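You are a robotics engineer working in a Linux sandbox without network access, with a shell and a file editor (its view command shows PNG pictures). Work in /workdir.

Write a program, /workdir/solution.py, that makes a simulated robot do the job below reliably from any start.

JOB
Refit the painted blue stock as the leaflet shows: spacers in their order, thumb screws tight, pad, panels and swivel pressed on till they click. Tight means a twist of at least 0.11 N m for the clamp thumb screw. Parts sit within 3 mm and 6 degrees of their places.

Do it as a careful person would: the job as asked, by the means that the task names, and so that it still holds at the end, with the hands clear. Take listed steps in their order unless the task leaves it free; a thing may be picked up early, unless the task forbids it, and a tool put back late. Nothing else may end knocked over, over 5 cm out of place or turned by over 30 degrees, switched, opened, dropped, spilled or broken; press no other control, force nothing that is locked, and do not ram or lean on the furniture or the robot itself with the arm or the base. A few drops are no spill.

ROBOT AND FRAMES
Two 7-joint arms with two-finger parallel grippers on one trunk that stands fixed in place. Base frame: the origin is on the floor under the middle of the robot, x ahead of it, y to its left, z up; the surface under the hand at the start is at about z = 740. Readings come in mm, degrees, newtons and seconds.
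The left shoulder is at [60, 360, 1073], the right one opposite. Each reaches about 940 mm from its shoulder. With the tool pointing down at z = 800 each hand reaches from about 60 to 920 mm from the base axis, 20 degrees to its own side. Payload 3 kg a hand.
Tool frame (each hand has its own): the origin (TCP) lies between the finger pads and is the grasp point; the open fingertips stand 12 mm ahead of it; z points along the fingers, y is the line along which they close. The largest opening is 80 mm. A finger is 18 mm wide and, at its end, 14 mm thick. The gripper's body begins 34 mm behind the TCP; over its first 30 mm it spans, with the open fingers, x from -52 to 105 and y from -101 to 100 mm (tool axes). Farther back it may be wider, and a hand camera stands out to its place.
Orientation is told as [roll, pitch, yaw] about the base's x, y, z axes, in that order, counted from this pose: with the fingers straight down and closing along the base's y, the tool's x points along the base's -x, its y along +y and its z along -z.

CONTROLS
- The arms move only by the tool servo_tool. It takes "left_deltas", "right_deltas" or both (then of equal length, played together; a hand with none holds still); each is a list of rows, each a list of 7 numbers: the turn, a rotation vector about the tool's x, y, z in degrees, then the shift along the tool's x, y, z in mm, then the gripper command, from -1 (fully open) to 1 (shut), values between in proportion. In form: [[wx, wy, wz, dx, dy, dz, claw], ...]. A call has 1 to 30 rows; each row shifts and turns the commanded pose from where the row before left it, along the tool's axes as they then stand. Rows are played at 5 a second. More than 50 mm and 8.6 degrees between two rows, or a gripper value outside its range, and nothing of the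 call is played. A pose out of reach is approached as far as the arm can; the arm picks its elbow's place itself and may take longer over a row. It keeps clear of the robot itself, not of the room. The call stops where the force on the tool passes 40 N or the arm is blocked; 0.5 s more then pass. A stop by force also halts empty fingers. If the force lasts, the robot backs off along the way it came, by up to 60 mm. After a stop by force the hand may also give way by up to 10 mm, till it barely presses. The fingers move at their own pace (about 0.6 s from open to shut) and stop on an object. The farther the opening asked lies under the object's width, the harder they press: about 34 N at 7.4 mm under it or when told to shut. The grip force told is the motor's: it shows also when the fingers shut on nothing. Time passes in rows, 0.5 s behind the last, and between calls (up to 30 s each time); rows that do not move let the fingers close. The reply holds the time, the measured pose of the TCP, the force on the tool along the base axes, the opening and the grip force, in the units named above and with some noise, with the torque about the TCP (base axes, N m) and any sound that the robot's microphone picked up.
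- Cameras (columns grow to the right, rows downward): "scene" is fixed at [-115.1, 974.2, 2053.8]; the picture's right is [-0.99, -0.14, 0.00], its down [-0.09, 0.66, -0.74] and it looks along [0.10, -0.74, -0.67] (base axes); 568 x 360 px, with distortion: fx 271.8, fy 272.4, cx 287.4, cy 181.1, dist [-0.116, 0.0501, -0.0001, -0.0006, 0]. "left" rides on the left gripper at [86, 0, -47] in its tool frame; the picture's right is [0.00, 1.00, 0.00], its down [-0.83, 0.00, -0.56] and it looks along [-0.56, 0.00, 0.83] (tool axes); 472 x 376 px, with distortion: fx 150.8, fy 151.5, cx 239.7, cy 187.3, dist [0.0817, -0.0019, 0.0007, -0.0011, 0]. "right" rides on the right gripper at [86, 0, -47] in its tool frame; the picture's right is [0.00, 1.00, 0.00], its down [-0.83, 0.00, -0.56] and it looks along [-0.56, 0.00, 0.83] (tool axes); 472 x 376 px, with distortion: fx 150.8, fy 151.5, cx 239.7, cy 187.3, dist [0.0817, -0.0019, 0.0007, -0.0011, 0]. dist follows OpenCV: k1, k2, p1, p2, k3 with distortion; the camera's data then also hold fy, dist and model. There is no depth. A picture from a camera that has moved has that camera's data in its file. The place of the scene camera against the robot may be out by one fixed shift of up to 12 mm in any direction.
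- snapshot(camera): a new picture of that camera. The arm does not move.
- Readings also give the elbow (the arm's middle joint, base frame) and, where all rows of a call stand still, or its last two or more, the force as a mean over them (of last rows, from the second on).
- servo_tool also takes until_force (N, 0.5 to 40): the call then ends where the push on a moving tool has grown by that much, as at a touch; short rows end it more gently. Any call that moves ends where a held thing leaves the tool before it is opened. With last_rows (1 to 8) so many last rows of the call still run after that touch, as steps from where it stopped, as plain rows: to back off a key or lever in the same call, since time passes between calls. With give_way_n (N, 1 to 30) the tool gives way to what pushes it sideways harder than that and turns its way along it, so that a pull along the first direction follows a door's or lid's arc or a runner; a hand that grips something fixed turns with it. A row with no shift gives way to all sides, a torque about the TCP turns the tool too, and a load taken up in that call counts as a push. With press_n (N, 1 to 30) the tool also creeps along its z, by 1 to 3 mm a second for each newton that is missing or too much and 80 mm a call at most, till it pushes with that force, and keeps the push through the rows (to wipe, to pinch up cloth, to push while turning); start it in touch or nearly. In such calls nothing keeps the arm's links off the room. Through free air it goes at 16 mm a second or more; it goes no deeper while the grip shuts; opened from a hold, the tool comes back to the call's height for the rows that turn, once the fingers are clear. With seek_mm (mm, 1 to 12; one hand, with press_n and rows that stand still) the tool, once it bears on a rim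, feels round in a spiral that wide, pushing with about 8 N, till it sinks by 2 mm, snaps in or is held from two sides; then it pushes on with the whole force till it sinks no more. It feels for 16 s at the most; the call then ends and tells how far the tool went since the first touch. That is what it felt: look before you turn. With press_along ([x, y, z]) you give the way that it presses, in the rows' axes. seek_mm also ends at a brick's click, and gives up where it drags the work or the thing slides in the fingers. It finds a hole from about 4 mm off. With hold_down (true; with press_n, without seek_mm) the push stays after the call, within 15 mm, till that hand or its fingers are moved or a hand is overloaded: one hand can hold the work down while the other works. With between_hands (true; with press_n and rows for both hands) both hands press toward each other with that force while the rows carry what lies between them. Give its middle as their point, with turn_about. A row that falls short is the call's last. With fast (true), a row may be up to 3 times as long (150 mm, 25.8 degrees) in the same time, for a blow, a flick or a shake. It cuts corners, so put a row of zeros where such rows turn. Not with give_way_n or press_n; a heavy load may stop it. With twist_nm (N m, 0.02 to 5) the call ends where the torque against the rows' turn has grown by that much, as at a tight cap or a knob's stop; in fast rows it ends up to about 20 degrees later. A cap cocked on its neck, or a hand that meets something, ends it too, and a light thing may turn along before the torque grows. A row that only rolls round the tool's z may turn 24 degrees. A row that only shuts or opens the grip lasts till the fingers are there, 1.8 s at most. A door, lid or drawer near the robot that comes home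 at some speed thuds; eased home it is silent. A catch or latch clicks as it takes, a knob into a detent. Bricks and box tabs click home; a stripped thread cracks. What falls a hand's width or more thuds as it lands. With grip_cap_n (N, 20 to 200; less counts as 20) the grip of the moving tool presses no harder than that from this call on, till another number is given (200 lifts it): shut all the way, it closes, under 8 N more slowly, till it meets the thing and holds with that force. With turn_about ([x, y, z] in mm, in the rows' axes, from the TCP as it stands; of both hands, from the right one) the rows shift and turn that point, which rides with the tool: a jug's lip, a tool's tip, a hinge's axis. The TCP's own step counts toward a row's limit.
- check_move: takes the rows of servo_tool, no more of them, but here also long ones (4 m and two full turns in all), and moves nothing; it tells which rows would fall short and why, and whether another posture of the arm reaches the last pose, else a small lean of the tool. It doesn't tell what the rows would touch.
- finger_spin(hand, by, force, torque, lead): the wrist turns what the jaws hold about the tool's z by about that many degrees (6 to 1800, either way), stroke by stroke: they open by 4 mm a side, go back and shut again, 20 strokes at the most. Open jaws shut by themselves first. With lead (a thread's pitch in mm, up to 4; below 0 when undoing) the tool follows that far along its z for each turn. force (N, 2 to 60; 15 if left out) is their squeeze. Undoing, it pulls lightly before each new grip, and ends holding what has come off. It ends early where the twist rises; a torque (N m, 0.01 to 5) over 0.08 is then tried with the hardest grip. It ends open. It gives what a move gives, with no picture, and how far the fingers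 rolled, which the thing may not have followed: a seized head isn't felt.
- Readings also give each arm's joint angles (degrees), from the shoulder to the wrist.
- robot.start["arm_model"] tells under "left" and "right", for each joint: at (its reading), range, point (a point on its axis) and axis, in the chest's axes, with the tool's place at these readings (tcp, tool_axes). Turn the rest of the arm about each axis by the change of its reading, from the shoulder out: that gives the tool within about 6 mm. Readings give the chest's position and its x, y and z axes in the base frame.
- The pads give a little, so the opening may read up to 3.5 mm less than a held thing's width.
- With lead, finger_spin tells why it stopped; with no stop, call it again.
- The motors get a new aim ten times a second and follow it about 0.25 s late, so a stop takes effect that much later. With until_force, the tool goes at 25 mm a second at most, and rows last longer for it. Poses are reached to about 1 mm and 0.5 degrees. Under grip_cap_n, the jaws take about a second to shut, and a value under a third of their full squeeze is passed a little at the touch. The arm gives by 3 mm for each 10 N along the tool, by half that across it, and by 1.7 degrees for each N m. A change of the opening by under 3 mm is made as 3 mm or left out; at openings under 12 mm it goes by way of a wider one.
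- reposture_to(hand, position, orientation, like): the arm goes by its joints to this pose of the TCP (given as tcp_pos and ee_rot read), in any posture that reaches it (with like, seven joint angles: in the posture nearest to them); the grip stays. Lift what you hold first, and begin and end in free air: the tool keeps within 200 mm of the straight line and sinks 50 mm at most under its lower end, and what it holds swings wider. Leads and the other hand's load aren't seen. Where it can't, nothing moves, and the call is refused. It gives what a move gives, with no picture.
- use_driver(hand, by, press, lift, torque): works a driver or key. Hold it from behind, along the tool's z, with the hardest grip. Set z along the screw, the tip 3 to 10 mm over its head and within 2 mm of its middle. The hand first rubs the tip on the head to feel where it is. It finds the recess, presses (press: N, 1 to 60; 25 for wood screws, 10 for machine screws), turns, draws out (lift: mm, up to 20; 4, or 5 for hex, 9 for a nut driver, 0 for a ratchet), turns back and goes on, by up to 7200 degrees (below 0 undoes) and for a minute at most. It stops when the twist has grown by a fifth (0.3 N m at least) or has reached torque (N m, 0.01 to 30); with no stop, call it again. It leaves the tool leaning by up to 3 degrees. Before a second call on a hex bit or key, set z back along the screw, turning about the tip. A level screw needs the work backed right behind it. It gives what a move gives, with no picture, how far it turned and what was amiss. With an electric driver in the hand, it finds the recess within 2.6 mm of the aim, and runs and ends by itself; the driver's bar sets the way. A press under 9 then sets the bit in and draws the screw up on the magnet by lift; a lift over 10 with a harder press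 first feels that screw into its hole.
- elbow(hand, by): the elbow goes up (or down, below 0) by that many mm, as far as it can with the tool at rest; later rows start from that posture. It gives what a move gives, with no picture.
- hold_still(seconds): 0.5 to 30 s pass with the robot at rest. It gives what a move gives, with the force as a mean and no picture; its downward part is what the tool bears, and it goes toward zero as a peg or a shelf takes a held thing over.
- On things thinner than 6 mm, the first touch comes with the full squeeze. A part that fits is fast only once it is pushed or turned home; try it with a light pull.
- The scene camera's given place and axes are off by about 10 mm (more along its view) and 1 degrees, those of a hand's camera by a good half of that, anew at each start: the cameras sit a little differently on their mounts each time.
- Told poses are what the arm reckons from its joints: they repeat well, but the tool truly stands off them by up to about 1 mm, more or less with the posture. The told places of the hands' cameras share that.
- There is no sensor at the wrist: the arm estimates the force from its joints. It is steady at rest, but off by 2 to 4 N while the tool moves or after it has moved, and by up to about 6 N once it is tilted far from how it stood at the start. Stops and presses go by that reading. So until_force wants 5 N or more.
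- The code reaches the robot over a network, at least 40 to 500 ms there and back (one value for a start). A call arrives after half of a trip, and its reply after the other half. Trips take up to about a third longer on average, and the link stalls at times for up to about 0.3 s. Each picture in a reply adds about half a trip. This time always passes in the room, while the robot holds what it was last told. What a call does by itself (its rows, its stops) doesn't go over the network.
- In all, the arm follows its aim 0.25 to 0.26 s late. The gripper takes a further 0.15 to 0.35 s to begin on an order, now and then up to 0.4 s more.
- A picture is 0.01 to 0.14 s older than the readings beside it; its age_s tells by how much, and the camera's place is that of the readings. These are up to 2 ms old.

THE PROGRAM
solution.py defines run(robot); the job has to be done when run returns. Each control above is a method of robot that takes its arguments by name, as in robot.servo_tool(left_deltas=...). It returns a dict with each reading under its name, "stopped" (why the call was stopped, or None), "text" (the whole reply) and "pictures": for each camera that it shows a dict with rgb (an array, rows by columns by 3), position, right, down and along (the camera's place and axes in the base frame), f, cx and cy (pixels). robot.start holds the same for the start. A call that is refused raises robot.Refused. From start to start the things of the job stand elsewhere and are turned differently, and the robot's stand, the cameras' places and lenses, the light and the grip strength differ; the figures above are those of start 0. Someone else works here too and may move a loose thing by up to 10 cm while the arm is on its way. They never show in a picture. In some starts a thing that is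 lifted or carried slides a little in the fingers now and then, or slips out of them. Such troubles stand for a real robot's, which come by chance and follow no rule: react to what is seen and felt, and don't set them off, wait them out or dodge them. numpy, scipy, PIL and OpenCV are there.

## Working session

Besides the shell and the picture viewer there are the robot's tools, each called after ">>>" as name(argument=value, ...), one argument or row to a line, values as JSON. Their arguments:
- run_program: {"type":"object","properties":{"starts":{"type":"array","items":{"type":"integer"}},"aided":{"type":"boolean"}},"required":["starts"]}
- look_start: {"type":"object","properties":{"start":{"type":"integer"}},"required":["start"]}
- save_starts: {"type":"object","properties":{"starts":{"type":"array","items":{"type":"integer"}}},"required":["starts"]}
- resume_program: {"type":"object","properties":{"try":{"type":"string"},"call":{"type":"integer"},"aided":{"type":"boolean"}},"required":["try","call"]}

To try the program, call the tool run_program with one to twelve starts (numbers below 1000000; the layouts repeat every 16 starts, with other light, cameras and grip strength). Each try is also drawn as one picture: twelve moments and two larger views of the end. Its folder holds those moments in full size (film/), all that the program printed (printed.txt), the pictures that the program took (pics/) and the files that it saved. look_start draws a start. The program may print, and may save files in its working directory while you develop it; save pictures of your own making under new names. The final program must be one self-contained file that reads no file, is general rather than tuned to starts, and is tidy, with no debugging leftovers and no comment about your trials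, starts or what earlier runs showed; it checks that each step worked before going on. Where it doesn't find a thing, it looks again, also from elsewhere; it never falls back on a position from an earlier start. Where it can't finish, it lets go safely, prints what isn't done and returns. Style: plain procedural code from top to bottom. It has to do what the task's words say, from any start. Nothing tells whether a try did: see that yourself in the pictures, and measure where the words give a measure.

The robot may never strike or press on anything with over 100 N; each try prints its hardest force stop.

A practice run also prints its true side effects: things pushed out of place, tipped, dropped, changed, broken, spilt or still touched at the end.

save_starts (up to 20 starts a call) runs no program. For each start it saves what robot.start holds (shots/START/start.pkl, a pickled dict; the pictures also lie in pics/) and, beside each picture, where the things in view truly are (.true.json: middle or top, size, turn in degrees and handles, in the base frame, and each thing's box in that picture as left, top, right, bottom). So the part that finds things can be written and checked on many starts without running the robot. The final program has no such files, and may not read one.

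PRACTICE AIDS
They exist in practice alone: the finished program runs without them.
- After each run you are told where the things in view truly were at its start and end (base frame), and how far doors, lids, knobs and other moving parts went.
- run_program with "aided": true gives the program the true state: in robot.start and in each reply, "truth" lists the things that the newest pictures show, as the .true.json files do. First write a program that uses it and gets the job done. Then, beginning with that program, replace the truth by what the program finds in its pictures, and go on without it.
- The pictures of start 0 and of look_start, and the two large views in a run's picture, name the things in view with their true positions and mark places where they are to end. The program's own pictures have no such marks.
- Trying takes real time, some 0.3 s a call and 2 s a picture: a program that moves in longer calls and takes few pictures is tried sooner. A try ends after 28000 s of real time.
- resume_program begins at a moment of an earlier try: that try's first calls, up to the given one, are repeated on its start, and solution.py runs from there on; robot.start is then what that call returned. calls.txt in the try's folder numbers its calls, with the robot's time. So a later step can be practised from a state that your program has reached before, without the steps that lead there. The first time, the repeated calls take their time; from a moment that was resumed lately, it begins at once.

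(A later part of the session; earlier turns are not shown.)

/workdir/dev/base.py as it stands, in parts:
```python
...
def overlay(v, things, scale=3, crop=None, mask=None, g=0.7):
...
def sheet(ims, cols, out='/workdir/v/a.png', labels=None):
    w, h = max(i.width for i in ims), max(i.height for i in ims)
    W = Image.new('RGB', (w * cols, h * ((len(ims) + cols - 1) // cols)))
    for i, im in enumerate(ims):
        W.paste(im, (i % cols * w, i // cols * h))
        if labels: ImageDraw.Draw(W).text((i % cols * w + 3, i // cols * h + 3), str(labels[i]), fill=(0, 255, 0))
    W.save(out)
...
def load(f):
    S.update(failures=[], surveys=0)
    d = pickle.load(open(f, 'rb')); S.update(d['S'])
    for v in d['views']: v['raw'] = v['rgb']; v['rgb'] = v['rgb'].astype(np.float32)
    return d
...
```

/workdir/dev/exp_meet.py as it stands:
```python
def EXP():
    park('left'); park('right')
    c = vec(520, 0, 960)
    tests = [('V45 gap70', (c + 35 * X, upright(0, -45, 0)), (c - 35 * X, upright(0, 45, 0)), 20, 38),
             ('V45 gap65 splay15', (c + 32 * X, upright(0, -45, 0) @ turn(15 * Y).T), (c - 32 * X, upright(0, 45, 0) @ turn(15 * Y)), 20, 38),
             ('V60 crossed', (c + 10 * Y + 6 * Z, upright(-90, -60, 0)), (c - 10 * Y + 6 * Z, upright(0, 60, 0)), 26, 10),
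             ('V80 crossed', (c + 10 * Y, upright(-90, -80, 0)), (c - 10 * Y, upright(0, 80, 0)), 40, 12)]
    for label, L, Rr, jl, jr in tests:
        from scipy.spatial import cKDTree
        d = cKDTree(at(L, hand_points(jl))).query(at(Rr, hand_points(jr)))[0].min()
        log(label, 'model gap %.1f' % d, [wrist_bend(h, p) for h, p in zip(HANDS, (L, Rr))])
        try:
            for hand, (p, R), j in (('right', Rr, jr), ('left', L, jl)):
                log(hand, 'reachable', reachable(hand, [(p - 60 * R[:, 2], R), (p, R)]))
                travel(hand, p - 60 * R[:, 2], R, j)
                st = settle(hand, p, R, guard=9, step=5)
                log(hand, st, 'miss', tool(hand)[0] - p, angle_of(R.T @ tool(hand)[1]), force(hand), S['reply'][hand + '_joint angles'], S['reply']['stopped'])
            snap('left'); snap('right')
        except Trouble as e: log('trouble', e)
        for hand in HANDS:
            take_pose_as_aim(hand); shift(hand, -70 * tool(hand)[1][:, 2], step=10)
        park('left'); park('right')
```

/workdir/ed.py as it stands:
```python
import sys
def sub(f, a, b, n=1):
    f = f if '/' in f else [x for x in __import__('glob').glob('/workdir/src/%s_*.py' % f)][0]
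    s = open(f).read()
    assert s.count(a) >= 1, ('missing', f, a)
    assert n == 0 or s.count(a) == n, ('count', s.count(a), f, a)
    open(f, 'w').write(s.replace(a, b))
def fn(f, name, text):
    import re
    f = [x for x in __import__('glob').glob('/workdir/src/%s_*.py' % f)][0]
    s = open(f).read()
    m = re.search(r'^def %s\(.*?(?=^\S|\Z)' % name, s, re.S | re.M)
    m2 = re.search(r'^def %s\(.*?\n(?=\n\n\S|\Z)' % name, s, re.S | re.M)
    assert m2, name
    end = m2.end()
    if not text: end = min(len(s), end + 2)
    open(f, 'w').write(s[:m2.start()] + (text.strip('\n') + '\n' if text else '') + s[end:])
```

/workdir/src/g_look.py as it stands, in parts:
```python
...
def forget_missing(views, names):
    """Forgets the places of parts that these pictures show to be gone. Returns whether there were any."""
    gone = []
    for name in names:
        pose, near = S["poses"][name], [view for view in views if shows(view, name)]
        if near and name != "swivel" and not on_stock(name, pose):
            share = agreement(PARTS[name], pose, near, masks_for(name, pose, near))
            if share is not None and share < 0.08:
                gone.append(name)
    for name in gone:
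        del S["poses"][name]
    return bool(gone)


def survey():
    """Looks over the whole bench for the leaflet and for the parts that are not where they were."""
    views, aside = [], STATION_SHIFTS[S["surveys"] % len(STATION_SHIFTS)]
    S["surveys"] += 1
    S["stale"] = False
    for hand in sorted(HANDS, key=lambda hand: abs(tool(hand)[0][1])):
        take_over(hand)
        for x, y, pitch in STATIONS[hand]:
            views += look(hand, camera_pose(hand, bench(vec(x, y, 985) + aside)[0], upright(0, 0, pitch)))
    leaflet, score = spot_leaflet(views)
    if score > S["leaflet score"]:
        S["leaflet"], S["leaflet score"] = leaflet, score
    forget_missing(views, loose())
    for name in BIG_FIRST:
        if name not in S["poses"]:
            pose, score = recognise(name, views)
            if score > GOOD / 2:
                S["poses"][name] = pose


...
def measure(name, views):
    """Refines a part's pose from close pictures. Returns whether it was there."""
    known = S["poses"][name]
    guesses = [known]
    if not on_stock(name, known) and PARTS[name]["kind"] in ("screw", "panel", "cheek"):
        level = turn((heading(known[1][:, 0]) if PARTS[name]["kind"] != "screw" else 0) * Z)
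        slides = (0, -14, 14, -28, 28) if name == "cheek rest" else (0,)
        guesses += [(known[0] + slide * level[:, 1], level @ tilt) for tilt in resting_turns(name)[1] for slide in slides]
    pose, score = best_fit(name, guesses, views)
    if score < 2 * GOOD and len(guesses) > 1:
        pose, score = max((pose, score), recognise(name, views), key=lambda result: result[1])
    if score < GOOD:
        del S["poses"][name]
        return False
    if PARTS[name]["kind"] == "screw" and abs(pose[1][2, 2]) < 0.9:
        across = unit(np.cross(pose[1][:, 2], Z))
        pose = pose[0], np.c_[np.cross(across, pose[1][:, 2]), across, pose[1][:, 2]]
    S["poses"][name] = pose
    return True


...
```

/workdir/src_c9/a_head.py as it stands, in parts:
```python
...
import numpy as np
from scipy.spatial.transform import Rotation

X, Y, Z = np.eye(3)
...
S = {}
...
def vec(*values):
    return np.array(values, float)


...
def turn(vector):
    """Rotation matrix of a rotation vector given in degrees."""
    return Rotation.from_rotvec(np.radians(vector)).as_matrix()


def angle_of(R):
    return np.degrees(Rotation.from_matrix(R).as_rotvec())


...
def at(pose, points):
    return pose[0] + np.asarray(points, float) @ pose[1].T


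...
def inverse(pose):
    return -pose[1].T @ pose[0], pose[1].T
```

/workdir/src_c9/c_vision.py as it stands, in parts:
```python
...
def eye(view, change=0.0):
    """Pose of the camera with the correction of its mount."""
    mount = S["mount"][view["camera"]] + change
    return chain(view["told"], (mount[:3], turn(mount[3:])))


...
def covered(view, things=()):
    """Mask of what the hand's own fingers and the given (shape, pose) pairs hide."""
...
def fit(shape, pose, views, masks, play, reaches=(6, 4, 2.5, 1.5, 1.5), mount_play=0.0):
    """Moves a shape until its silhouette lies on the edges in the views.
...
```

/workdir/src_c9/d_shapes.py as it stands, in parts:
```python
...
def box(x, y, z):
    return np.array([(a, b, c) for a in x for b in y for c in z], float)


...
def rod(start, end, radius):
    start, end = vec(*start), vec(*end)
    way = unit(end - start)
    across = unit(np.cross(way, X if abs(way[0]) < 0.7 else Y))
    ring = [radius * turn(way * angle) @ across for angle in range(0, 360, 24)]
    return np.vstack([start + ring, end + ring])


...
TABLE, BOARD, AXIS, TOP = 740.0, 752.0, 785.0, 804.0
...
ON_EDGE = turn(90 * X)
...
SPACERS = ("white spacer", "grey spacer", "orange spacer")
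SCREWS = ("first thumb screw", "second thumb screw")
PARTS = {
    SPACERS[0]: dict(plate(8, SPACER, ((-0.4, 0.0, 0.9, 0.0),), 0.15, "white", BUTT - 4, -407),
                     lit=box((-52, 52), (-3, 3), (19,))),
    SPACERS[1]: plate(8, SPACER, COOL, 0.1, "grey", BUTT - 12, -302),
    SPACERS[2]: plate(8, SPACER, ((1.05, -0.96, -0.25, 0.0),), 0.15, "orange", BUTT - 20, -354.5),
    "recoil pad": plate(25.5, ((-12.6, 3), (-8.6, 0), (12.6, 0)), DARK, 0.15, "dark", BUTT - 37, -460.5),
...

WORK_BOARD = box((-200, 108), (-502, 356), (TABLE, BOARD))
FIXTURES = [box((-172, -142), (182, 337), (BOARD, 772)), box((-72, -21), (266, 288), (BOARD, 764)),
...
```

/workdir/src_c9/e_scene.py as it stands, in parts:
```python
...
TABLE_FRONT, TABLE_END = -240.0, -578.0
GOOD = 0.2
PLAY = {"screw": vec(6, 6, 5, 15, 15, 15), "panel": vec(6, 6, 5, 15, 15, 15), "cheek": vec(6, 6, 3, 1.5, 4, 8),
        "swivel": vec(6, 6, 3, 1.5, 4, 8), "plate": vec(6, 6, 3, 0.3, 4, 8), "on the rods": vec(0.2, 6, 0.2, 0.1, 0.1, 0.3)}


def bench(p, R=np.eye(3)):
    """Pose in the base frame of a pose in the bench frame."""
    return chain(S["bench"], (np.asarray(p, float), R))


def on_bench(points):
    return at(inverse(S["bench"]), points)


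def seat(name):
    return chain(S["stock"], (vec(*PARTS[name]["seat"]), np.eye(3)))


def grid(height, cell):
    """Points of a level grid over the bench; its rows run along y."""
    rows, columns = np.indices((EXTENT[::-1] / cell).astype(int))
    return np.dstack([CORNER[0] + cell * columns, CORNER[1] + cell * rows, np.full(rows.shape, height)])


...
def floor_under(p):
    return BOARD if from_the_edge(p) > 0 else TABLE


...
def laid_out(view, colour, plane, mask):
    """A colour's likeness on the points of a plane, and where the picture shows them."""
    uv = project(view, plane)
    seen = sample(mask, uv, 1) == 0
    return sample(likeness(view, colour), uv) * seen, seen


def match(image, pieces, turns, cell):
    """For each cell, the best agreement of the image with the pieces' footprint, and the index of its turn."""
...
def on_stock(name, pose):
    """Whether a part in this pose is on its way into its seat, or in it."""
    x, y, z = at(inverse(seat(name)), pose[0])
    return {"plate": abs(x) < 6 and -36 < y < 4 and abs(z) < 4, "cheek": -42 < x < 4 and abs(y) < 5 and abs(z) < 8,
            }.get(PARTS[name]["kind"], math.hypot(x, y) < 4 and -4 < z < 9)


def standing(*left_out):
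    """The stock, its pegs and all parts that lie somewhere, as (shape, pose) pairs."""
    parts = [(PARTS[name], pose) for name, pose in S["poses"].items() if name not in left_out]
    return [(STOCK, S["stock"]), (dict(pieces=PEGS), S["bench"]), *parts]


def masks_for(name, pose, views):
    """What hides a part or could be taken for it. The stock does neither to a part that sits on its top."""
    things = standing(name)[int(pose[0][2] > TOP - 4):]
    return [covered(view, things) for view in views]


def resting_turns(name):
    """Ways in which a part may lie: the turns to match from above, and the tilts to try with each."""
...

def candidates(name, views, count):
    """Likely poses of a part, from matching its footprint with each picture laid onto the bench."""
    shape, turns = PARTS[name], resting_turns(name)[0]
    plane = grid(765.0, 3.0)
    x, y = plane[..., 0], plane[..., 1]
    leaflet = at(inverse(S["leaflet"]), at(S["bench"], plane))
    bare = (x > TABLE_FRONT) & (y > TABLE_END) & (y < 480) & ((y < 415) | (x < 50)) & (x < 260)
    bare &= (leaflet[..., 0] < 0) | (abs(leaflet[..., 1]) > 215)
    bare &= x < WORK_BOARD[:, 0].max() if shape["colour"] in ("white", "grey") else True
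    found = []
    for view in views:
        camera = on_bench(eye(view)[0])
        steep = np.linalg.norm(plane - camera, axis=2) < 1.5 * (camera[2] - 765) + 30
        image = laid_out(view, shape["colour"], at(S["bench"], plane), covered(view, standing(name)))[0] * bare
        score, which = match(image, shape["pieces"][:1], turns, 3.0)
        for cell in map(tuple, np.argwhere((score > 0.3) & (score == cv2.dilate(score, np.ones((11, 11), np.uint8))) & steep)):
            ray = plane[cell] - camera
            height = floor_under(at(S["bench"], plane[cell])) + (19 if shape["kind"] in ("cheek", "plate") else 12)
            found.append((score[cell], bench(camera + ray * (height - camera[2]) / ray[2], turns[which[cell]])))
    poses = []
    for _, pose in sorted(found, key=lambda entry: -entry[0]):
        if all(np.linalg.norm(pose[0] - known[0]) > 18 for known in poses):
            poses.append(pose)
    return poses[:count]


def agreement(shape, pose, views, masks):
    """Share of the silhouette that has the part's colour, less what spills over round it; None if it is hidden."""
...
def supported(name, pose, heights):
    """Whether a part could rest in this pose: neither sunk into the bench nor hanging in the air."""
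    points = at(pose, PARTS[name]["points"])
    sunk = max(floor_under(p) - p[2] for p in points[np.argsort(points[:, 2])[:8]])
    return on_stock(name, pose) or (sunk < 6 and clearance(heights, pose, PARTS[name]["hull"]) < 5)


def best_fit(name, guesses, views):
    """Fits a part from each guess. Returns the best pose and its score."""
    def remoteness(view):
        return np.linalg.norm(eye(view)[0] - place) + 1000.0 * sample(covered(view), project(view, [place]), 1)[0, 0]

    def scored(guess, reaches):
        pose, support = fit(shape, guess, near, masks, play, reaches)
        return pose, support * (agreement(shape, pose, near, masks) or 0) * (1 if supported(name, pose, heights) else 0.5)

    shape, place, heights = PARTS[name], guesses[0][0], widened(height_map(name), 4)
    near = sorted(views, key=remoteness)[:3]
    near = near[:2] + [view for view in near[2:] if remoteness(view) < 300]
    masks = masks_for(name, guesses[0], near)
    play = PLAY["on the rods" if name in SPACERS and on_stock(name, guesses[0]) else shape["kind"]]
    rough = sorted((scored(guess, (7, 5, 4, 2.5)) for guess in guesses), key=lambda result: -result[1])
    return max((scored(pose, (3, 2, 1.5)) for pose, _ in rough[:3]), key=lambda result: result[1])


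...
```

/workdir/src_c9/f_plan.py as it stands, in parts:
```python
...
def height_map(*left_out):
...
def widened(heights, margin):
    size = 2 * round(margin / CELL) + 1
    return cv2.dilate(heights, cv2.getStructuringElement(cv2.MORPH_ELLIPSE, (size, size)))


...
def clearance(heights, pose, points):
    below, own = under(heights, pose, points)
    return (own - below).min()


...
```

View /workdir/v/a.png

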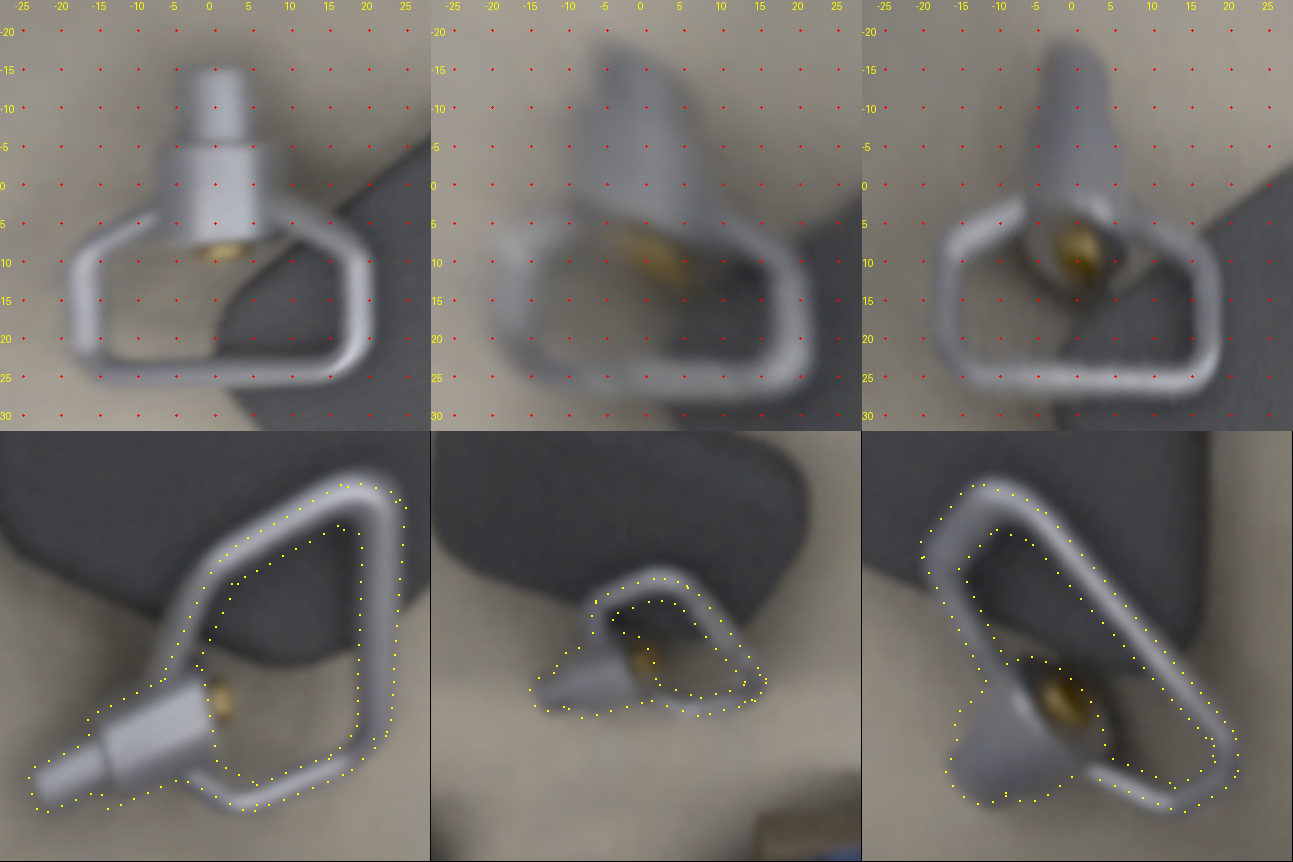

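```bash
cd /workdir; python3 - <<'E'
from ed import *
sub('a','''from scipy.spatial.transform import Rotation
''','''from scipy.spatial import cKDTree
from scipy.spatial.transform import Rotation
''')
sub('d','''WORK_BOARD = box(''','''# How each part looks after it has fallen over: the tilts to try, its height then, and the grips for taking it up.
# Such a grip is a closing axis, the way of the fingers, a place for the TCP and the width there.
LOOP = [(0, y * side, z) for side in (1, -1) for y, z in ((6, 3), (17.3, 9), (17.3, 21.5), (14, 25))[::side]]
OVER = [turn(180 * Y)]
FALLEN = {
    **{name: dict(PARTS[name], tilts=[ON_EDGE], height=4, lit=PARTS[name]["pieces"][0],
                  grips=[(Z, -Y, (x, 9.5, 0), 38) for x in (-45, 45)]) for name in SPACERS},
    **{name: dict(PARTS[name], tilts=OVER, height=6,
                  grips=[(turn(yaw * Z) @ Y, Z, (0, 0, -21), 12) for yaw in range(0, 180, 30)]) for name in SCREWS},
    "cheek rest": dict(PARTS["cheek rest"], height=16, grips=[(Y, -X, (48, y, 0), 7.5) for y in (-39, 39)],
                       tilts=[turn(yaw * Z) @ turn(-tilt * Y) for tilt in (90, 122) for yaw in (0, 180)]),
    "rubber panel": dict(PARTS["rubber panel"], tilts=OVER, height=12,
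                         grips=[(Y, Z, (x, 0, -1.3), 37) for x in (0, -14, 14)] + [(X, Z, (0, 0, -1.3), 56.5)]),
    "carbon panel": dict(PARTS["carbon panel"], tilts=OVER, height=9,
                         grips=[(X, Z, (0, y, -4.3), 31) for y in (-36, -18, 18, 36)]),
    "swivel": dict(PARTS["swivel"], height=7, tilts=[turn(yaw * Z) @ turn(80 * Y) for yaw in range(0, 360, 30)],
                   pieces=[rod((0, 0, -5.5), (0, 0, 7.2), 6.5), rod((0, 0, -15.5), (0, 0, -5.5), 3.4),
                           *(rod(a, b, 1.7) for a, b in zip(LOOP, LOOP[1:]))],
                   grips=[(turn(yaw * Z) @ Y, turn(yaw * Z) @ X, (-9.5, 0, 0) @ turn(-yaw * Z) - 17 * Z, 6.8)
                          for yaw in (0, -25, 25)])}

WORK_BOARD = box(''')
sub('e','''def standing(*left_out):''','''def has_fallen(name, pose):
    """Whether a part in this pose lies on its face or its back, where no grip suits its seat."""
    return name in FALLEN and pose[1][2, 2] < (-0.6 if name in SCREWS else 0.6)


def looks(name, pose):
    return FALLEN[name] if has_fallen(name, pose) else PARTS[name]


def standing(*left_out):''')
fn('e','resting_turns','''
def usual_tilts(name):
    kind = PARTS[name]["kind"]
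    if kind == "screw":
        return [turn(yaw * Z) @ turn(80 * Y) for yaw in range(0, 360, 40)]
    tilts = {"cheek": [(0, 0, 0), (0, 0, 180)],
             "panel": [(0, 0, 0), (20, 0, 0), (-20, 0, 0), (0, 20, 0), (0, -20, 0)]}.get(kind, [(0, 0, 0)])
    return [turn(vec(*tilt)) for tilt in tilts]
''')
fn('e','candidates','''
def open_ground(name, plane, on_top):
    """The points of a grid at which to look for a part: over the stock, or else on the free bench."""
    x, y = plane[..., 0], plane[..., 1]
    if on_top:
        return (abs(x) < 80) & (abs(y + 25) < 200)
    leaflet = at(inverse(S["leaflet"]), at(S["bench"], plane))
    bare = (x > TABLE_FRONT) & (y > TABLE_END) & (y < 480) & ((y < 415) | (x < 50)) & (x < 260)
    bare &= (leaflet[..., 0] < 0) | (abs(leaflet[..., 1]) > 215)
    return bare & (x < WORK_BOARD[:, 0].max()) if PARTS[name]["colour"] in ("white", "grey") else bare


def candidates(name, views, fallen, on_top):
    """Likely places of a part, from matching its footprint with each picture laid onto the bench: for each, the poses to try."""
    shape = FALLEN[name] if fallen else PARTS[name]
    tilts = shape["tilts"] if fallen else usual_tilts(name)
    rise = shape["height"] if fallen else 19 if shape["kind"] in ("cheek", "plate") else 12
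    footprint = shape["pieces"][0] @ tilts[0].T if fallen else shape["pieces"][0]
    turns = [turn(yaw * Z) for yaw in ((0,) if name in SCREWS else range(-84, 90, 12))]
    plane, found = grid(TOP + 10 if on_top else BOARD + min(rise + 4, 13), 3.0), []
    ground = open_ground(name, plane, on_top)
    for view in views:
        camera = on_bench(eye(view)[0])
        steep = np.linalg.norm(plane - camera, axis=2) < 1.5 * (camera[2] - plane[..., 2]) + 30
        image = laid_out(view, shape["colour"], at(S["bench"], plane), covered(view, standing(name)[on_top:]))[0] * ground
        score, which = match(image, [footprint], turns, 3.0)
        for cell in map(tuple, np.argwhere((score > 0.3) & (score == cv2.dilate(score, np.ones((11, 11), np.uint8))) & steep)):
            ray = plane[cell] - camera
            height = (TOP if on_top else floor_under(at(S["bench"], plane[cell]))) + rise
            found.append((score[cell], bench(camera + ray * (height - camera[2]) / ray[2], turns[which[cell]])))
    poses = []
    for _, pose in sorted(found, key=lambda entry: -entry[0]):
        if all(np.linalg.norm(pose[0] - known[0]) > 18 for known in poses):
            poses.append(pose)
    return [[(p, R @ tilt) for tilt in tilts] for p, R in poses[:4]]
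''')
sub('e','''    return on_stock(name, pose) or (sunk < 6 and clearance(heights, pose, PARTS[name]["hull"]) < 5)''',
'''    askew = PARTS[name]["kind"] == "panel" and -0.97 < pose[1][2, 2] < 0
    return on_stock(name, pose) or (sunk < 6 and not askew and clearance(heights, pose, PARTS[name]["hull"]) < 5)''')
sub('e','''    shape, place, heights = PARTS[name], guesses[0][0], widened(height_map(name), 4)''','''    shape, place, heights = looks(name, guesses[0]), guesses[0][0], widened(height_map(name), 4)''')
sub('e','''    play = PLAY["on the rods" if name in SPACERS and on_stock(name, guesses[0]) else shape["kind"]]
''','''    on_rods = name in SPACERS and on_stock(name, guesses[0])
    play = PLAY["fallen" if has_fallen(name, guesses[0]) else "on the rods" if on_rods else shape["kind"]]
''')
sub('e','''        "swivel": vec(6, 6, 3, 1.5, 4, 8), "plate": vec(6, 6, 3, 0.3, 4, 8), "on the rods": vec(0.2, 6, 0.2, 0.1, 0.1, 0.3)}''',
'''        "swivel": vec(6, 6, 3, 1.5, 4, 8), "plate": vec(6, 6, 3, 0.3, 4, 8),
        "on the rods": vec(0.2, 6, 0.2, 0.1, 0.1, 0.3), "fallen": vec(6, 6, 4, 10, 10, 15)}''')
fn('e','recognise','''
def recognise(name, views):
    """The best pose for a part in these pictures, and its score. After a mishap it may lie any way, even on the stock."""
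    upset = name in S["upset"] and name in FALLEN
    ways = (False, True) if upset else (False,)
    levels = ways if PARTS[name]["kind"] in ("screw", "panel", "swivel") else (False,)
    results = [best_fit(name, guesses, views)
               for fallen, on_top in itertools.product(ways, levels) for guesses in candidates(name, views, fallen, on_top)]
    return max(results, key=lambda result: result[1], default=(None, 0.0))
''')
sub('g','''            share = agreement(PARTS[name], pose, near''','''            share = agreement(looks(name, pose), pose, near''')
sub('g','''    if not on_stock(name, known) and PARTS[name]["kind"] in ("screw", "panel", "cheek"):''','''    if not (on_stock(name, known) or has_fallen(name, known)) and PARTS[name]["kind"] in ("screw", "panel", "cheek"):''')
sub('g','''for tilt in resting_turns(name)[1] for slide''','''for tilt in usual_tilts(name) for slide''')
sub('g','''    if score < 2 * GOOD and len(guesses) > 1:''','''    if name in S["upset"] or (score < 2 * GOOD and len(guesses) > 1):''')
E
sed -i 's/S.update(failures=\[\], surveys=0)/S.update(failures=[], surveys=0, upset=set())/' dev/base.py
cat > dev/fall1.py <<'E'
exec(open('/workdir/dev/base.py').read())
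KEY = {'white spacer': 'white butt', 'cheek rest': 'cheek','carbon panel': 'carbon','swivel': 'swivel'}
for f in ('064_start47/fallen_white','064_start47/fallen_swivel','064_start47/fallen_carbon','060_start41/fit098','060_start41/fit104'):
    d=load('/workdir/runs/%s.pkl'%f); name=d['name']; views=d['views']; t0=time.time()
    t=[x for x in d['truth'] if KEY[name] in x['name']][0]; P=PARTS[name]['points']
    for fallen in (False,True):
      for top in (False,True)[:1+(PARTS[name]['kind'] in ('panel','swivel'))]:
        for g in candidates(name,views,fallen,top):
            pose,s=best_fit(name,g,views)
            print(name,fallen,top,'%.2f'%s,'err',at(pose,(P.min(0)+P.max(0))/2)-t['centre'],'tilt %.0f'%np.degrees(np.arccos(pose[1][2,2])),t['tilt'])
    print('%.0f s'%(time.time()-t0))
E
python3 dev/fall1.py
```

```text
white spacer False False 0.02 err [-21.1  -11.54  16.04] tilt 9 180
white spacer False False 0.03 err [ 1.26 11.39  5.9 ] tilt 0 180
white spacer False False 0.16 err [-61.14  50.48  18.21] tilt 6 180
white spacer False False 0.08 err [-61.18  41.85  22.69] tilt 4 180
white spacer True False 0.64 err [-0.04  1.25  1.23] tilt 82 180
1 s
swivel False False 0.04 err [ 1.09 -5.37  2.96] tilt 2 72
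swivel False False 0.02 err [ 1.3  16.94  2.63] tilt 4 72
swivel False True 0.03 err [  48.02 -139.82   56.97] tilt 1 72
swivel False True 0.02 err [34.38 36.75 59.98] tilt 2 72
swivel False True 0.01 err [ 34.48 -35.1   56.79] tilt 4 72
swivel False True 0.01 err [31.68  3.93 58.29] tilt 3 72
swivel True False 0.33 err [-0.65  0.24 -0.16] tilt 72 72
swivel True False 0.04 err [-3.63 23.27  2.16] tilt 66 72
swivel True True 0.06 err [  48.91 -141.45   46.22] tilt 79 72
swivel True True 0.03 err [42.77 30.85 47.95] tilt 78 72
swivel True True 0.05 err [ 39.8  -43.51  45.41] tilt 70 72
swivel True True 0.01 err [43.65  0.86 48.23] tilt 73 72
9 s
carbon panel False False 0.39 err [-0.4  -0.79 -7.92] tilt 1 180
carbon panel True False 0.79 err [-0.4  -0.58  2.18] tilt 179 180
2 s
cheek rest False False 0.19 err [-12.68   0.58  -9.94] tilt 13 122
cheek rest True False 0.66 err [ 0.6   0.8  -0.19] tilt 121 122
2 s
cheek rest False False 0.25 err [ 31.63   1.13 -17.49] tilt 1 122
cheek rest True False 0.39 err [10.39  1.21  5.69] tilt 91 122
2 s
```

```bash
cd /workdir; cat > dev/fall2.py <<'E'
exec(open('/workdir/dev/base.py').read())
ims=[]
for f in ('fit101','fit104','fit118','fit132','fit146','fit160'):
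    d=load('/workdir/runs/060_start41/%s.pkl'%f); name=d['name']; views=d['views']
    t=[x for x in d['truth'] if 'cheek' in x['name']][0]; P=PARTS[name]['points']; c=(P.min(0)+P.max(0))/2
    R=turn(-122*Y); true=(np.array(t['centre'])-R@c,R)
    out=[]
    for g in candidates(name,views,True,False):
        out.append(('guess off',g[0][0]-true[0]))
        for x in g:
            pose,s=best_fit(name,[x],views); out.append('%.2f/%.0f'%(s,np.degrees(np.arccos(pose[1][2,2]))))
    pose,s=best_fit(name,[true],views)
    print(f,out,'from truth %.2f'%s,at(pose,c)-t['centre'],true[0])
    if f=='fit104': ims+=[overlay(v,[(PARTS[name],pose)],2,(430,430)) for v in views]
sheet(ims,3)
E
python3 dev/fall2.py
```

```text
fit101 [('guess off', array([-3.88,  5.3 , -0.31])), '0.41/77', '0.39/92', '0.21/115', '0.35/117'] from truth 0.57 [ 1.93  1.05 -0.63] [504.93 -36.   768.31]
fit104 [('guess off', array([-3.9 ,  5.35, -0.31])), '0.39/88', '0.39/91', '0.29/117', '0.34/123'] from truth 0.60 [ 1.81  0.88 -1.11] [504.93 -36.   768.31]
fit118 [('guess off', array([-2.98,  5.26, -0.31])), '0.39/89', '0.40/91', '0.28/109', '0.41/108'] from truth 0.58 [ 1.45  0.78 -0.89] [503.93 -36.   768.31]
fit132 [('guess off', array([-3.94,  5.29, -0.31])), '0.39/90', '0.39/90', '0.27/108', '0.35/122'] from truth 0.57 [ 1.35  1.25 -0.96] [501.93 -36.   768.31]
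fit146 [('guess off', array([-2.96,  5.7 , -0.31])), '0.35/92', '0.35/88', '0.09/115', '0.35/107'] from truth 0.54 [ 1.56  1.24 -0.33] [497.93 -36.   768.31]
fit160 [('guess off', array([-4.9 ,  5.31, -0.31])), '0.38/89', '0.38/91', '0.27/111', '0.36/122'] from truth 0.61 [ 1.81  1.57 -1.12] [493.93 -36.   768.31]
```

```bash
cd /workdir; python3 - <<'E'
from ed import *
sub('e','''def recognise(name, views):''','''def fit_fallen(name, guesses, views):
    """Fits twice: once the place is known, thin posts and wires tell the tilts apart."""
    first = best_fit(name, guesses, views)
    p, R = first[0]
    spin = min((angle_of(R @ guess[1].T) for guess in guesses), key=np.linalg.norm)[2]
    second = best_fit(name, [(p, turn(spin * Z) @ guess[1]) for guess in guesses], views)
    return max(first, second, key=lambda result: result[1])


def recognise(name, views):''')
sub('e','''    results = [best_fit(name, guesses, views)
               for''','''    results = [(fit_fallen if fallen else best_fit)(name, guesses, views)
               for''')
sub('e','''    play = PLAY["fallen" if has_fallen(name, guesses[0]) else "on the rods" if on_rods else shape["kind"]]
''','''    play = PLAY["on the rods" if on_rods else shape.get("play", shape["kind"])]
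''')
sub('e','''        "on the rods": vec(0.2, 6, 0.2, 0.1, 0.1, 0.3), "fallen": vec(6, 6, 4, 10, 10, 15)}''','''        "on the rods": vec(0.2, 6, 0.2, 0.1, 0.1, 0.3), "rolling": vec(6, 6, 4, 10, 10, 15)}''')
sub('d','''tilts=[ON_EDGE], height=4, lit=PARTS[name]["pieces"][0],
''','''tilts=[turn(tilt * X) for tilt in (90, 72, 108)], height=4, lit=PARTS[name]["pieces"][0],
''')
sub('d','''dict(PARTS["cheek rest"], height=16, grips''','''dict(PARTS["cheek rest"], play="rolling", height=16, grips''')
sub('d','''dict(PARTS["swivel"], height=7, tilts''','''dict(PARTS["swivel"], play="rolling", height=7, tilts''')
E
cat > dev/fall1.py <<'E'
exec(open('/workdir/dev/base.py').read())
KEY = {'white spacer': 'white butt', 'cheek rest': 'cheek','carbon panel': 'carbon','swivel': 'swivel'}
for f in ['064_start47/fallen_white','064_start47/fallen_swivel','064_start47/fallen_carbon']+['060_start41/fit%03d'%n for n in (98,101,104,118,132,146,160)]:
    d=load('/workdir/runs/%s.pkl'%f); name=d['name']; views=d['views']; t0=time.time(); S['upset']={name}
    t=[x for x in d['truth'] if KEY[name] in x['name']][0]; P=PARTS[name]['points']
    pose,s=recognise(name,views)
    print(name,'%.2f'%s,'err',at(pose,(P.min(0)+P.max(0))/2)-t['centre'],'tilt %.0f'%np.degrees(np.arccos(pose[1][2,2])),t['tilt'],'%.0f s'%(time.time()-t0))
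E
python3 dev/fall1.py; cat dev/reg.py
```

```text
white spacer 0.68 err [0.06 0.24 0.07] tilt 90 180 2 s
swivel 0.34 err [-0.64  0.26 -0.2 ] tilt 72 72 14 s
carbon panel 0.79 err [-0.41 -0.58  2.19] tilt 179 180 1 s
cheek rest 0.66 err [ 0.6   0.8  -0.19] tilt 121 122 2 s
cheek rest 0.57 err [ 1.94  1.04 -0.63] tilt 121 122 2 s
cheek rest 0.40 err [10.41  0.9   5.73] tilt 89 122 2 s
cheek rest 0.58 err [ 1.41  0.78 -0.92] tilt 59 122 2 s
cheek rest 0.41 err [15.3   1.05  6.  ] tilt 109 122 2 s
cheek rest 0.35 err [14.86  1.6   5.98] tilt 107 122 2 s
cheek rest 0.38 err [9.85 1.55 3.48] tilt 92 122 2 s
exec(open('/workdir/dev/base.py').read())
KEY = {'cheek rest': 'cheek', SCREWS[0]: 'screw', SCREWS[1]: 'screw', 'carbon panel': 'carbon', 'rubber panel': 'rubber'}
def err(name,pose,truth):
    P = PARTS[name]['points']; c = at(pose, (P.min(0) + P.max(0)) / 2); T=[t for t in truth if KEY[name] in t['name']]
    if not T: return 99,99
    t=min(T,key=lambda t: np.linalg.norm(t['centre']-c))
    return np.linalg.norm(c-t['centre']), np.degrees(np.arccos(np.clip(pose[1][2,2],-1,1)))-t['tilt']
for f in sorted(glob.glob('/workdir/runs/%s_start*/fit*.pkl'%sys.argv[1])):
    d=load(f); name=d['name']
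    if name not in KEY or name=='cheek rest' or on_stock(name,d['guesses'][0]): continue
    t=time.time(); pose,score=best_fit(name,d['guesses'],d['views'])
    o=err(name,d['result'][0],d['truth']); n=err(name,pose,d['truth'])
    print('%s %s old %.2f %.1f %3.0f | new %.2f %.1f %3.0f %s'%(f[14:-4],name[:6],d['result'][1],*o,score,*n,'' if abs(score-d['result'][1])<0.04 else '*'))
```

```bash
cd /workdir; cat > dev/fall3.py <<'E'
exec(open('/workdir/dev/base.py').read())
name='cheek rest'; P=PARTS[name]['points']
for label,play,tilts,twice in (('fixed',vec(6,6,3,.2,.2,8),(90,122),0),('fixed twice',vec(6,6,3,.2,.2,8),(90,122),1),('fixed z',vec(6,6,.3,.2,.2,8),(90,122),0),('fixed z twice',vec(6,6,.3,.2,.2,8),(90,122),1)):
  PLAY['rolling']=play; FALLEN[name]['tilts']=[turn(yaw*Z)@turn(-t*Y) for t in tilts for yaw in (0,180)]; out=[]
  for n in (98,101,104,118,132,146,160):
    d=load('/workdir/runs/060_start41/fit%03d.pkl'%n); views=d['views']
    t=[x for x in d['truth'] if 'cheek' in x['name']][0]
    pose,s=max(((fit_fallen if twice else best_fit)(name,g,views) for g in candidates(name,views,True,False)),key=lambda r:r[1])
    out.append('%.2f/%.0f/%.1f'%(s,np.degrees(np.arccos(pose[1][2,2])),np.linalg.norm(at(pose,(P.min(0)+P.max(0))/2)-t['centre'])))
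  print(label,out)
E
python3 dev/fall3.py
```

```text
fixed ['0.66/121/1.0', '0.39/90/11.6', '0.40/90/11.5', '0.41/90/10.9', '0.37/90/10.7', '0.37/90/11.6', '0.39/90/10.1']
fixed twice ['0.66/121/1.0', '0.39/90/11.6', '0.40/90/11.5', '0.41/90/10.9', '0.39/90/11.0', '0.37/90/11.6', '0.39/90/10.1']
fixed z ['0.66/121/1.0', '0.34/90/11.0', '0.37/90/11.0', '0.57/122/1.7', '0.38/90/9.9', '0.30/90/10.5', '0.39/90/10.1']
fixed z twice ['0.66/121/1.0', '0.39/90/11.4', '0.39/90/11.3', '0.58/121/1.8', '0.38/90/9.9', '0.30/90/10.5', '0.39/90/10.1']
```

```bash
cd /workdir; cat > dev/fall4.py <<'E'
exec(open('/workdir/dev/base.py').read())
name='cheek rest'; P=PARTS[name]['points']; c=(P.min(0)+P.max(0))/2
PLAY['rolling']=vec(6,6,3,.2,.2,8)
d=load('/workdir/runs/060_start41/fit104.pkl'); views=d['views']; t=[x for x in d['truth'] if 'cheek' in x['name']][0]
R=turn(-122*Y); true=(np.array(t['centre'])-R@c,R)
g=candidates(name,views,True,False)[0]; ims=[]
for x in g: print(x[0]-true[0],angle_of(x[1]@R.T))
pose,s=best_fit(name,[g[2]],views); print(pose[0]-true[0],angle_of(pose[1]@R.T),s)
for q in (true,pose): ims+=[overlay(v,[(PARTS[name],q)],1,None) for v in views]
sheet(ims,3)
E
python3 dev/fall4.py
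```

```text
[-3.9   5.35 -0.31] [ 0.04 32.   -0.13]
[-3.9   5.35 -0.31] [-49.58   0.06 172.9 ]
[-3.9   5.35 -0.31] [-0.    0.   -0.14]
[-3.9   5.35 -0.31] [ -0.    -0.   179.86]
[-0.65  0.97  4.03] [-0.06 -0.15  0.15] 0.3327444486432065
```

View /workdir/v/a.png

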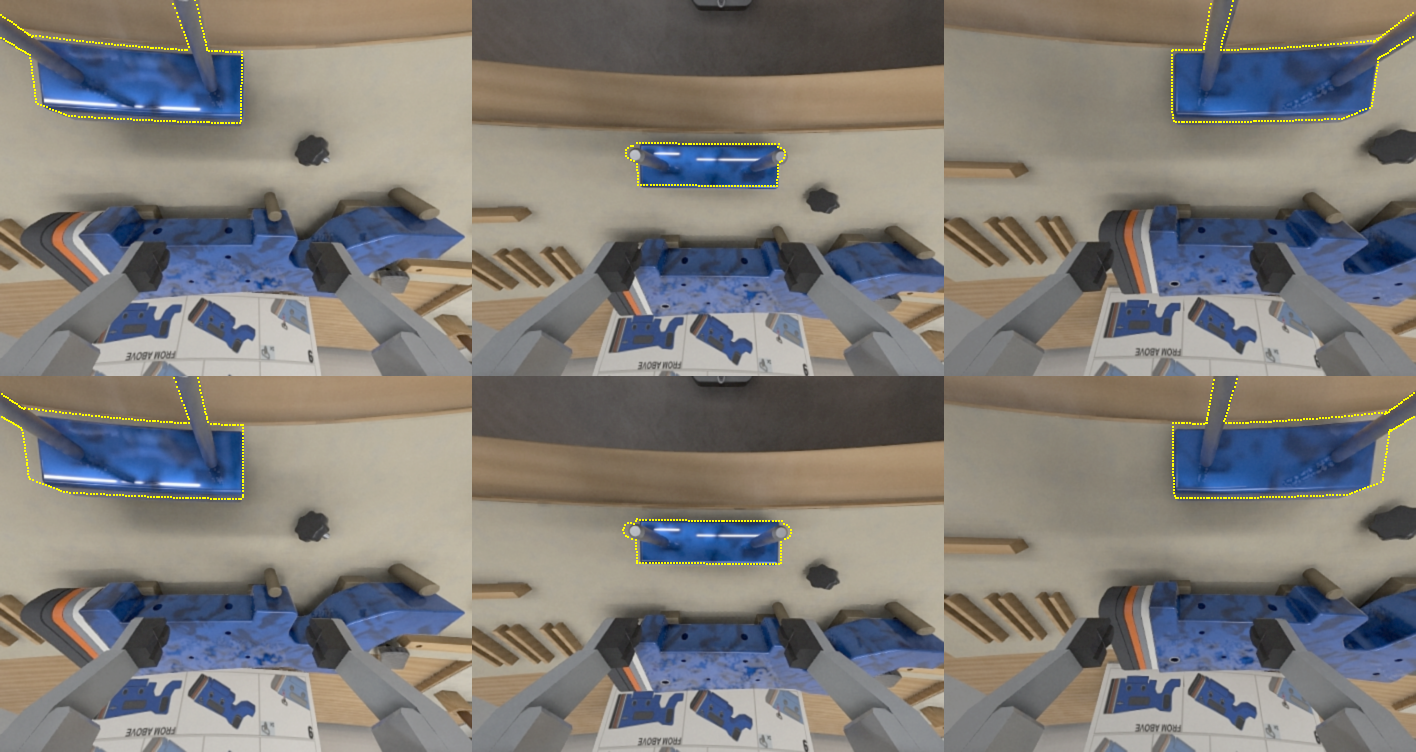

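```bash
cd /workdir; python3 - <<'E'
from ed import *
fn('e','fit_fallen','')
sub('e','''    results = [(fit_fallen if fallen else best_fit)(name, guesses, views)
               for''','''    results = [best_fit(name, guesses, views)
               for''')
sub('e','''    rough = sorted((scored(guess, (7, 5, 4, 2.5))''','''    if "core" in shape:
        guesses = [fit(dict(shape, pieces=shape["core"]), guess, near, masks, vec(6, 6, 1, 0.2, 0.2, 8))[0] for guess in guesses]
    rough = sorted((scored(guess, (7, 5, 4, 2.5))''')
sub('d','''dict(PARTS["cheek rest"], play="rolling", height=16, grips=[(Y, -X, (48, y, 0), 7.5) for y in (-39, 39)],
''','''dict(PARTS["cheek rest"], core=PARTS["cheek rest"]["pieces"][:1], height=15.5,
                       grips=[(Y, -X, (48, y, 0), 7.5) for y in (-39, 39)],
''')
E
python3 dev/fall1.py
```

```text
white spacer 0.68 err [0.06 0.24 0.06] tilt 90 180 1 s
swivel 0.33 err [-0.65  0.24 -0.16] tilt 72 72 8 s
carbon panel 0.79 err [-0.4  -0.59  2.19] tilt 179 180 1 s
cheek rest 0.66 err [ 0.6   0.8  -0.19] tilt 121 122 2 s
cheek rest 0.40 err [10.65  0.97  6.01] tilt 92 122 2 s
cheek rest 0.40 err [10.39  0.88  5.68] tilt 89 122 2 s
cheek rest 0.40 err [9.57 0.5  5.49] tilt 90 122 2 s
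cheek rest 0.38 err [9.52 0.74 5.7 ] tilt 89 122 2 s
cheek rest 0.33 err [17.16  0.7   6.61] tilt 114 122 2 s
cheek rest 0.39 err [9.81 1.55 3.43] tilt 89 122 1 s
```

```bash
cd /workdir; cat > dev/fall4.py <<'E'
exec(open('/workdir/dev/base.py').read())
name='cheek rest'; P=PARTS[name]['points']; c=(P.min(0)+P.max(0))/2; sh=FALLEN[name]
for n in (101,104,132,146):
    d=load('/workdir/runs/060_start41/fit%03d.pkl'%n); views=d['views']; t=[x for x in d['truth'] if 'cheek' in x['name']][0]
    R=turn(-122*Y); true=(np.array(t['centre'])-R@c,R)
    g=candidates(name,views,True,False)[0][2]; masks=masks_for(name,g,views)
    q,s=fit(dict(sh,pieces=sh['core']),g,views,masks,vec(6,6,1,.2,.2,8)); print(n,'core',q[0]-true[0],angle_of(q[1]@R.T),s)
    for reaches in ((7,5,4,2.5),(3,2,1.5),(4,3,2,1.5)):
        r,s=fit(sh,q,views,masks,PLAY['cheek'],reaches); print('   ',reaches,r[0]-true[0],angle_of(r[1]@R.T),s)
    r,s=fit(sh,true,views,masks,PLAY['cheek'],(3,2,1.5)); print('    true',r[0]-true[0],angle_of(r[1]@R.T),s)
E
python3 dev/fall4.py
```

```text
101 core [-3.49  5.23 -0.14] [-0.    0.01 -0.22] 0.21466307546281602
    (7, 5, 4, 2.5) [-1.24  1.06 -0.4 ] [-0.04  4.98  0.15] 0.30392483527031655
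    (3, 2, 1.5) [-3.61  5.86  0.52] [-0.05  0.78 -0.24] 0.20056794326219804
    (4, 3, 2, 1.5) [-3.97  6.73  2.44] [ 1.33  1.56 -0.04] 0.1968553328482523
    true [1.58 0.43 0.29] [-0.65  0.4   0.  ] 0.6067051919393516
104 core [-2.33  4.86 -0.37] [-0.01  0.01 -1.35] 0.1677657804619893
    (7, 5, 4, 2.5) [-1.77  1.12 -1.58] [0.11 5.19 0.09] 0.3198258693256567
    (3, 2, 1.5) [-2.67  2.1  -2.18] [ 1.14  3.54 -1.51] 0.21024691954539546
    (4, 3, 2, 1.5) [-1.52  3.7   1.12] [ 2.33 -1.92 -1.01] 0.15377355151693017
    true [ 1.63  0.67 -0.79] [-0.29  0.3   0.02] 0.6629830272332914
132 core [-3.82  5.44 -0.64] [ 0.    0.01 -1.72] 0.15796751320309893
    (7, 5, 4, 2.5) [-4.4   1.65  3.89] [ 2.85 13.52  0.37] 0.37563816145464346
    (3, 2, 1.5) [-3.57  5.87  0.84] [ 0.33  0.62 -0.88] 0.18123374893665437
    (4, 3, 2, 1.5) [-3.2   8.47  1.61] [-0.64 -3.92 -1.17] 0.18042609727095055
    true [ 1.09  0.48 -0.09] [-0.63  0.28 -0.84] 0.6513120494505354
146 core [-2.85  3.51  4.07] [0.03 0.06 0.41] 0.1257406587338344
    (7, 5, 4, 2.5) [-4.89  0.53  9.59] [-0.91  0.32 -1.02] 0.3476454887658412
    (3, 2, 1.5) [-4.45  4.39  7.78] [-1.23 -3.   -0.55] 0.3190855601762992
    (4, 3, 2, 1.5) [-5.21  1.59  9.27] [ 0.38  0.31 -0.53] 0.3977619881878904
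    true [1.58 0.64 0.28] [-0.83 -0.24 -0.54] 0.6144320478372258
```

```bash
cd /workdir; python3 - <<'E'
from ed import *
sub('e','''        guesses = [fit(dict(shape, pieces=shape["core"]), guess, near, masks, vec(6, 6, 1, 0.2, 0.2, 8))[0] for guess in guesses]
''','''        core = dict(shape, pieces=shape["core"])
        guesses = [fit(core, guess, near, masks, vec(6, 6, 1, 0.2, 0.2, 8), (14, 10, 6))[0] for guess in guesses]
''')
E
python3 dev/fall1.py
cat > dev/reg2.py <<'E'
exec(open('/workdir/dev/base.py').read())
import collections; stat=collections.defaultdict(list)
for f in sorted(glob.glob('/workdir/runs/%s_start*/fit*.pkl'%sys.argv[1])):
    d=load(f); name=d['name']
    if name not in FALLEN or d['result'][1]<0.2 or (name=='cheek rest' and '41' in f): continue
    S['upset']={name}; S['poses'][name]=d['result'][0]; views=d['views']
    ok=measure(name,views); pose=S['poses'].get(name)
    bad = (not ok) or has_fallen(name,pose) or np.linalg.norm(pose[0]-d['result'][0][0])>3
    fall=max([best_fit(name,g,views)[1] for g in candidates(name,views,True,False)],default=0)
    stat[name.split()[-1]+name[:3]].append(fall/d['result'][1])
    if bad: print(f[14:-4],name,'old %.2f'%d['result'][1],on_bench(d['result'][0][0]),'tilt %.0f'%np.degrees(np.arccos(d['result'][0][1][2,2])),'->',ok and (on_bench(pose[0]),'%.0f'%np.degrees(np.arccos(pose[1][2,2])),'%.2f'%fall),flush=True)
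for k,v in stat.items(): print(k,len(v),np.sort(v)[-5:])
E
(timeout 560 python3 dev/reg2.py 057 > /tmp/r57.txt 2>&1 &) ; timeout 560 python3 dev/reg2.py 060 > /tmp/r60.txt 2>&1; cat /tmp/r60.txt /tmp/r57.txt
```

```text
white spacer 0.68 err [0.06 0.24 0.06] tilt 90 180 1 s
swivel 0.33 err [-0.65  0.24 -0.16] tilt 72 72 8 s
carbon panel 0.79 err [-0.4  -0.59  2.19] tilt 179 180 1 s
cheek rest 0.65 err [ 0.6   0.8  -0.19] tilt 121 122 2 s
cheek rest 0.57 err [ 1.94  1.04 -0.62] tilt 121 122 1 s
cheek rest 0.60 err [ 1.81  0.88 -1.11] tilt 121 122 1 s
cheek rest 0.58 err [ 1.45  0.78 -0.9 ] tilt 121 122 1 s
cheek rest 0.57 err [ 1.35  1.25 -0.96] tilt 121 122 2 s
cheek rest 0.54 err [ 1.56  1.25 -0.35] tilt 122 122 2 s
cheek rest 0.61 err [ 1.81  1.57 -1.12] tilt 121 122 2 s
060_start44/fit076 cheek rest old 0.39 [-118.06 -105.17  770.18] tilt 1 -> (array([-114.06, -100.47,  762.88]), '84', '0.41')
060_start44/fit131 rubber panel old 0.76 [ 25.78 100.03 804.26] tilt 2 -> (array([ 25.79,  99.65, 816.27]), '178', '0.00')
060_start46/fit122 rubber panel old 0.77 [ 27.57  99.41 804.67] tilt 2 -> (array([ 27.55,  99.01, 816.68]), '178', '0.00')
060_start47/fit119 rubber panel old 0.74 [ 26.99  98.55 803.97] tilt 2 -> (array([ 27.04,  98.17, 815.98]), '178', '0.00')
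screwfir 14 [0.43 0.44 0.47 0.5  0.57]
restche 9 [0.6  0.74 0.8  0.93 1.04]
spacerwhi 12 [0.04 0.05 0.06 0.11 0.12]
spacergre 12 [0.09 0.1  0.1  0.1  0.12]
spacerora 12 [0.09 0.11 0.15 0.15 0.24]
screwsec 16 [0.45 0.46 0.48 0.53 0.53]
panelrub 10 [0.46 0.5  0.5  0.5  1.  ]
panelcar 10 [0.16 0.23 0.98 0.99 1.  ]
swivelswi 10 [0.08 0.09 0.1  0.1  0.1 ]
057_start22/fit078 cheek rest old 0.36 [-119.9  -103.73  770.15] tilt 0 -> (array([-116.28,  -98.99,  762.33]), '85', '0.39')
057_start23/fit124 first thumb screw old 0.49 [-25.7  -33.15 822.14] tilt 5 -> (array([-25.66, -33.16, 820.1 ]), '178', '0.03')
057_start23/fit156 rubber panel old 0.74 [ 26.64  99.77 804.47] tilt 2 -> (array([ 26.67,  99.4 , 816.5 ]), '178', '0.00')
057_start24/fit021 second thumb screw old 0.43 [-197.83   31.33  766.14] tilt 90 -> (array([-220.97,   79.27,  752.29]), '163', '0.45')
057_start24/fit137 carbon panel old 0.63 [ 10.81 309.46 765.29] tilt 2 -> (array([ 10.57, 309.62, 776.56]), '179', '0.63')
057_start25/fit113 first thumb screw old 0.56 [-26.61 -33.53 821.78] tilt 3 -> (array([-26.73, -33.69, 819.38]), '177', '0.03')
057_start27/fit114 rubber panel old 0.79 [ 24.64 100.23 802.58] tilt 1 -> (array([ 24.67,  99.93, 814.59]), '179', '0.00')
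```

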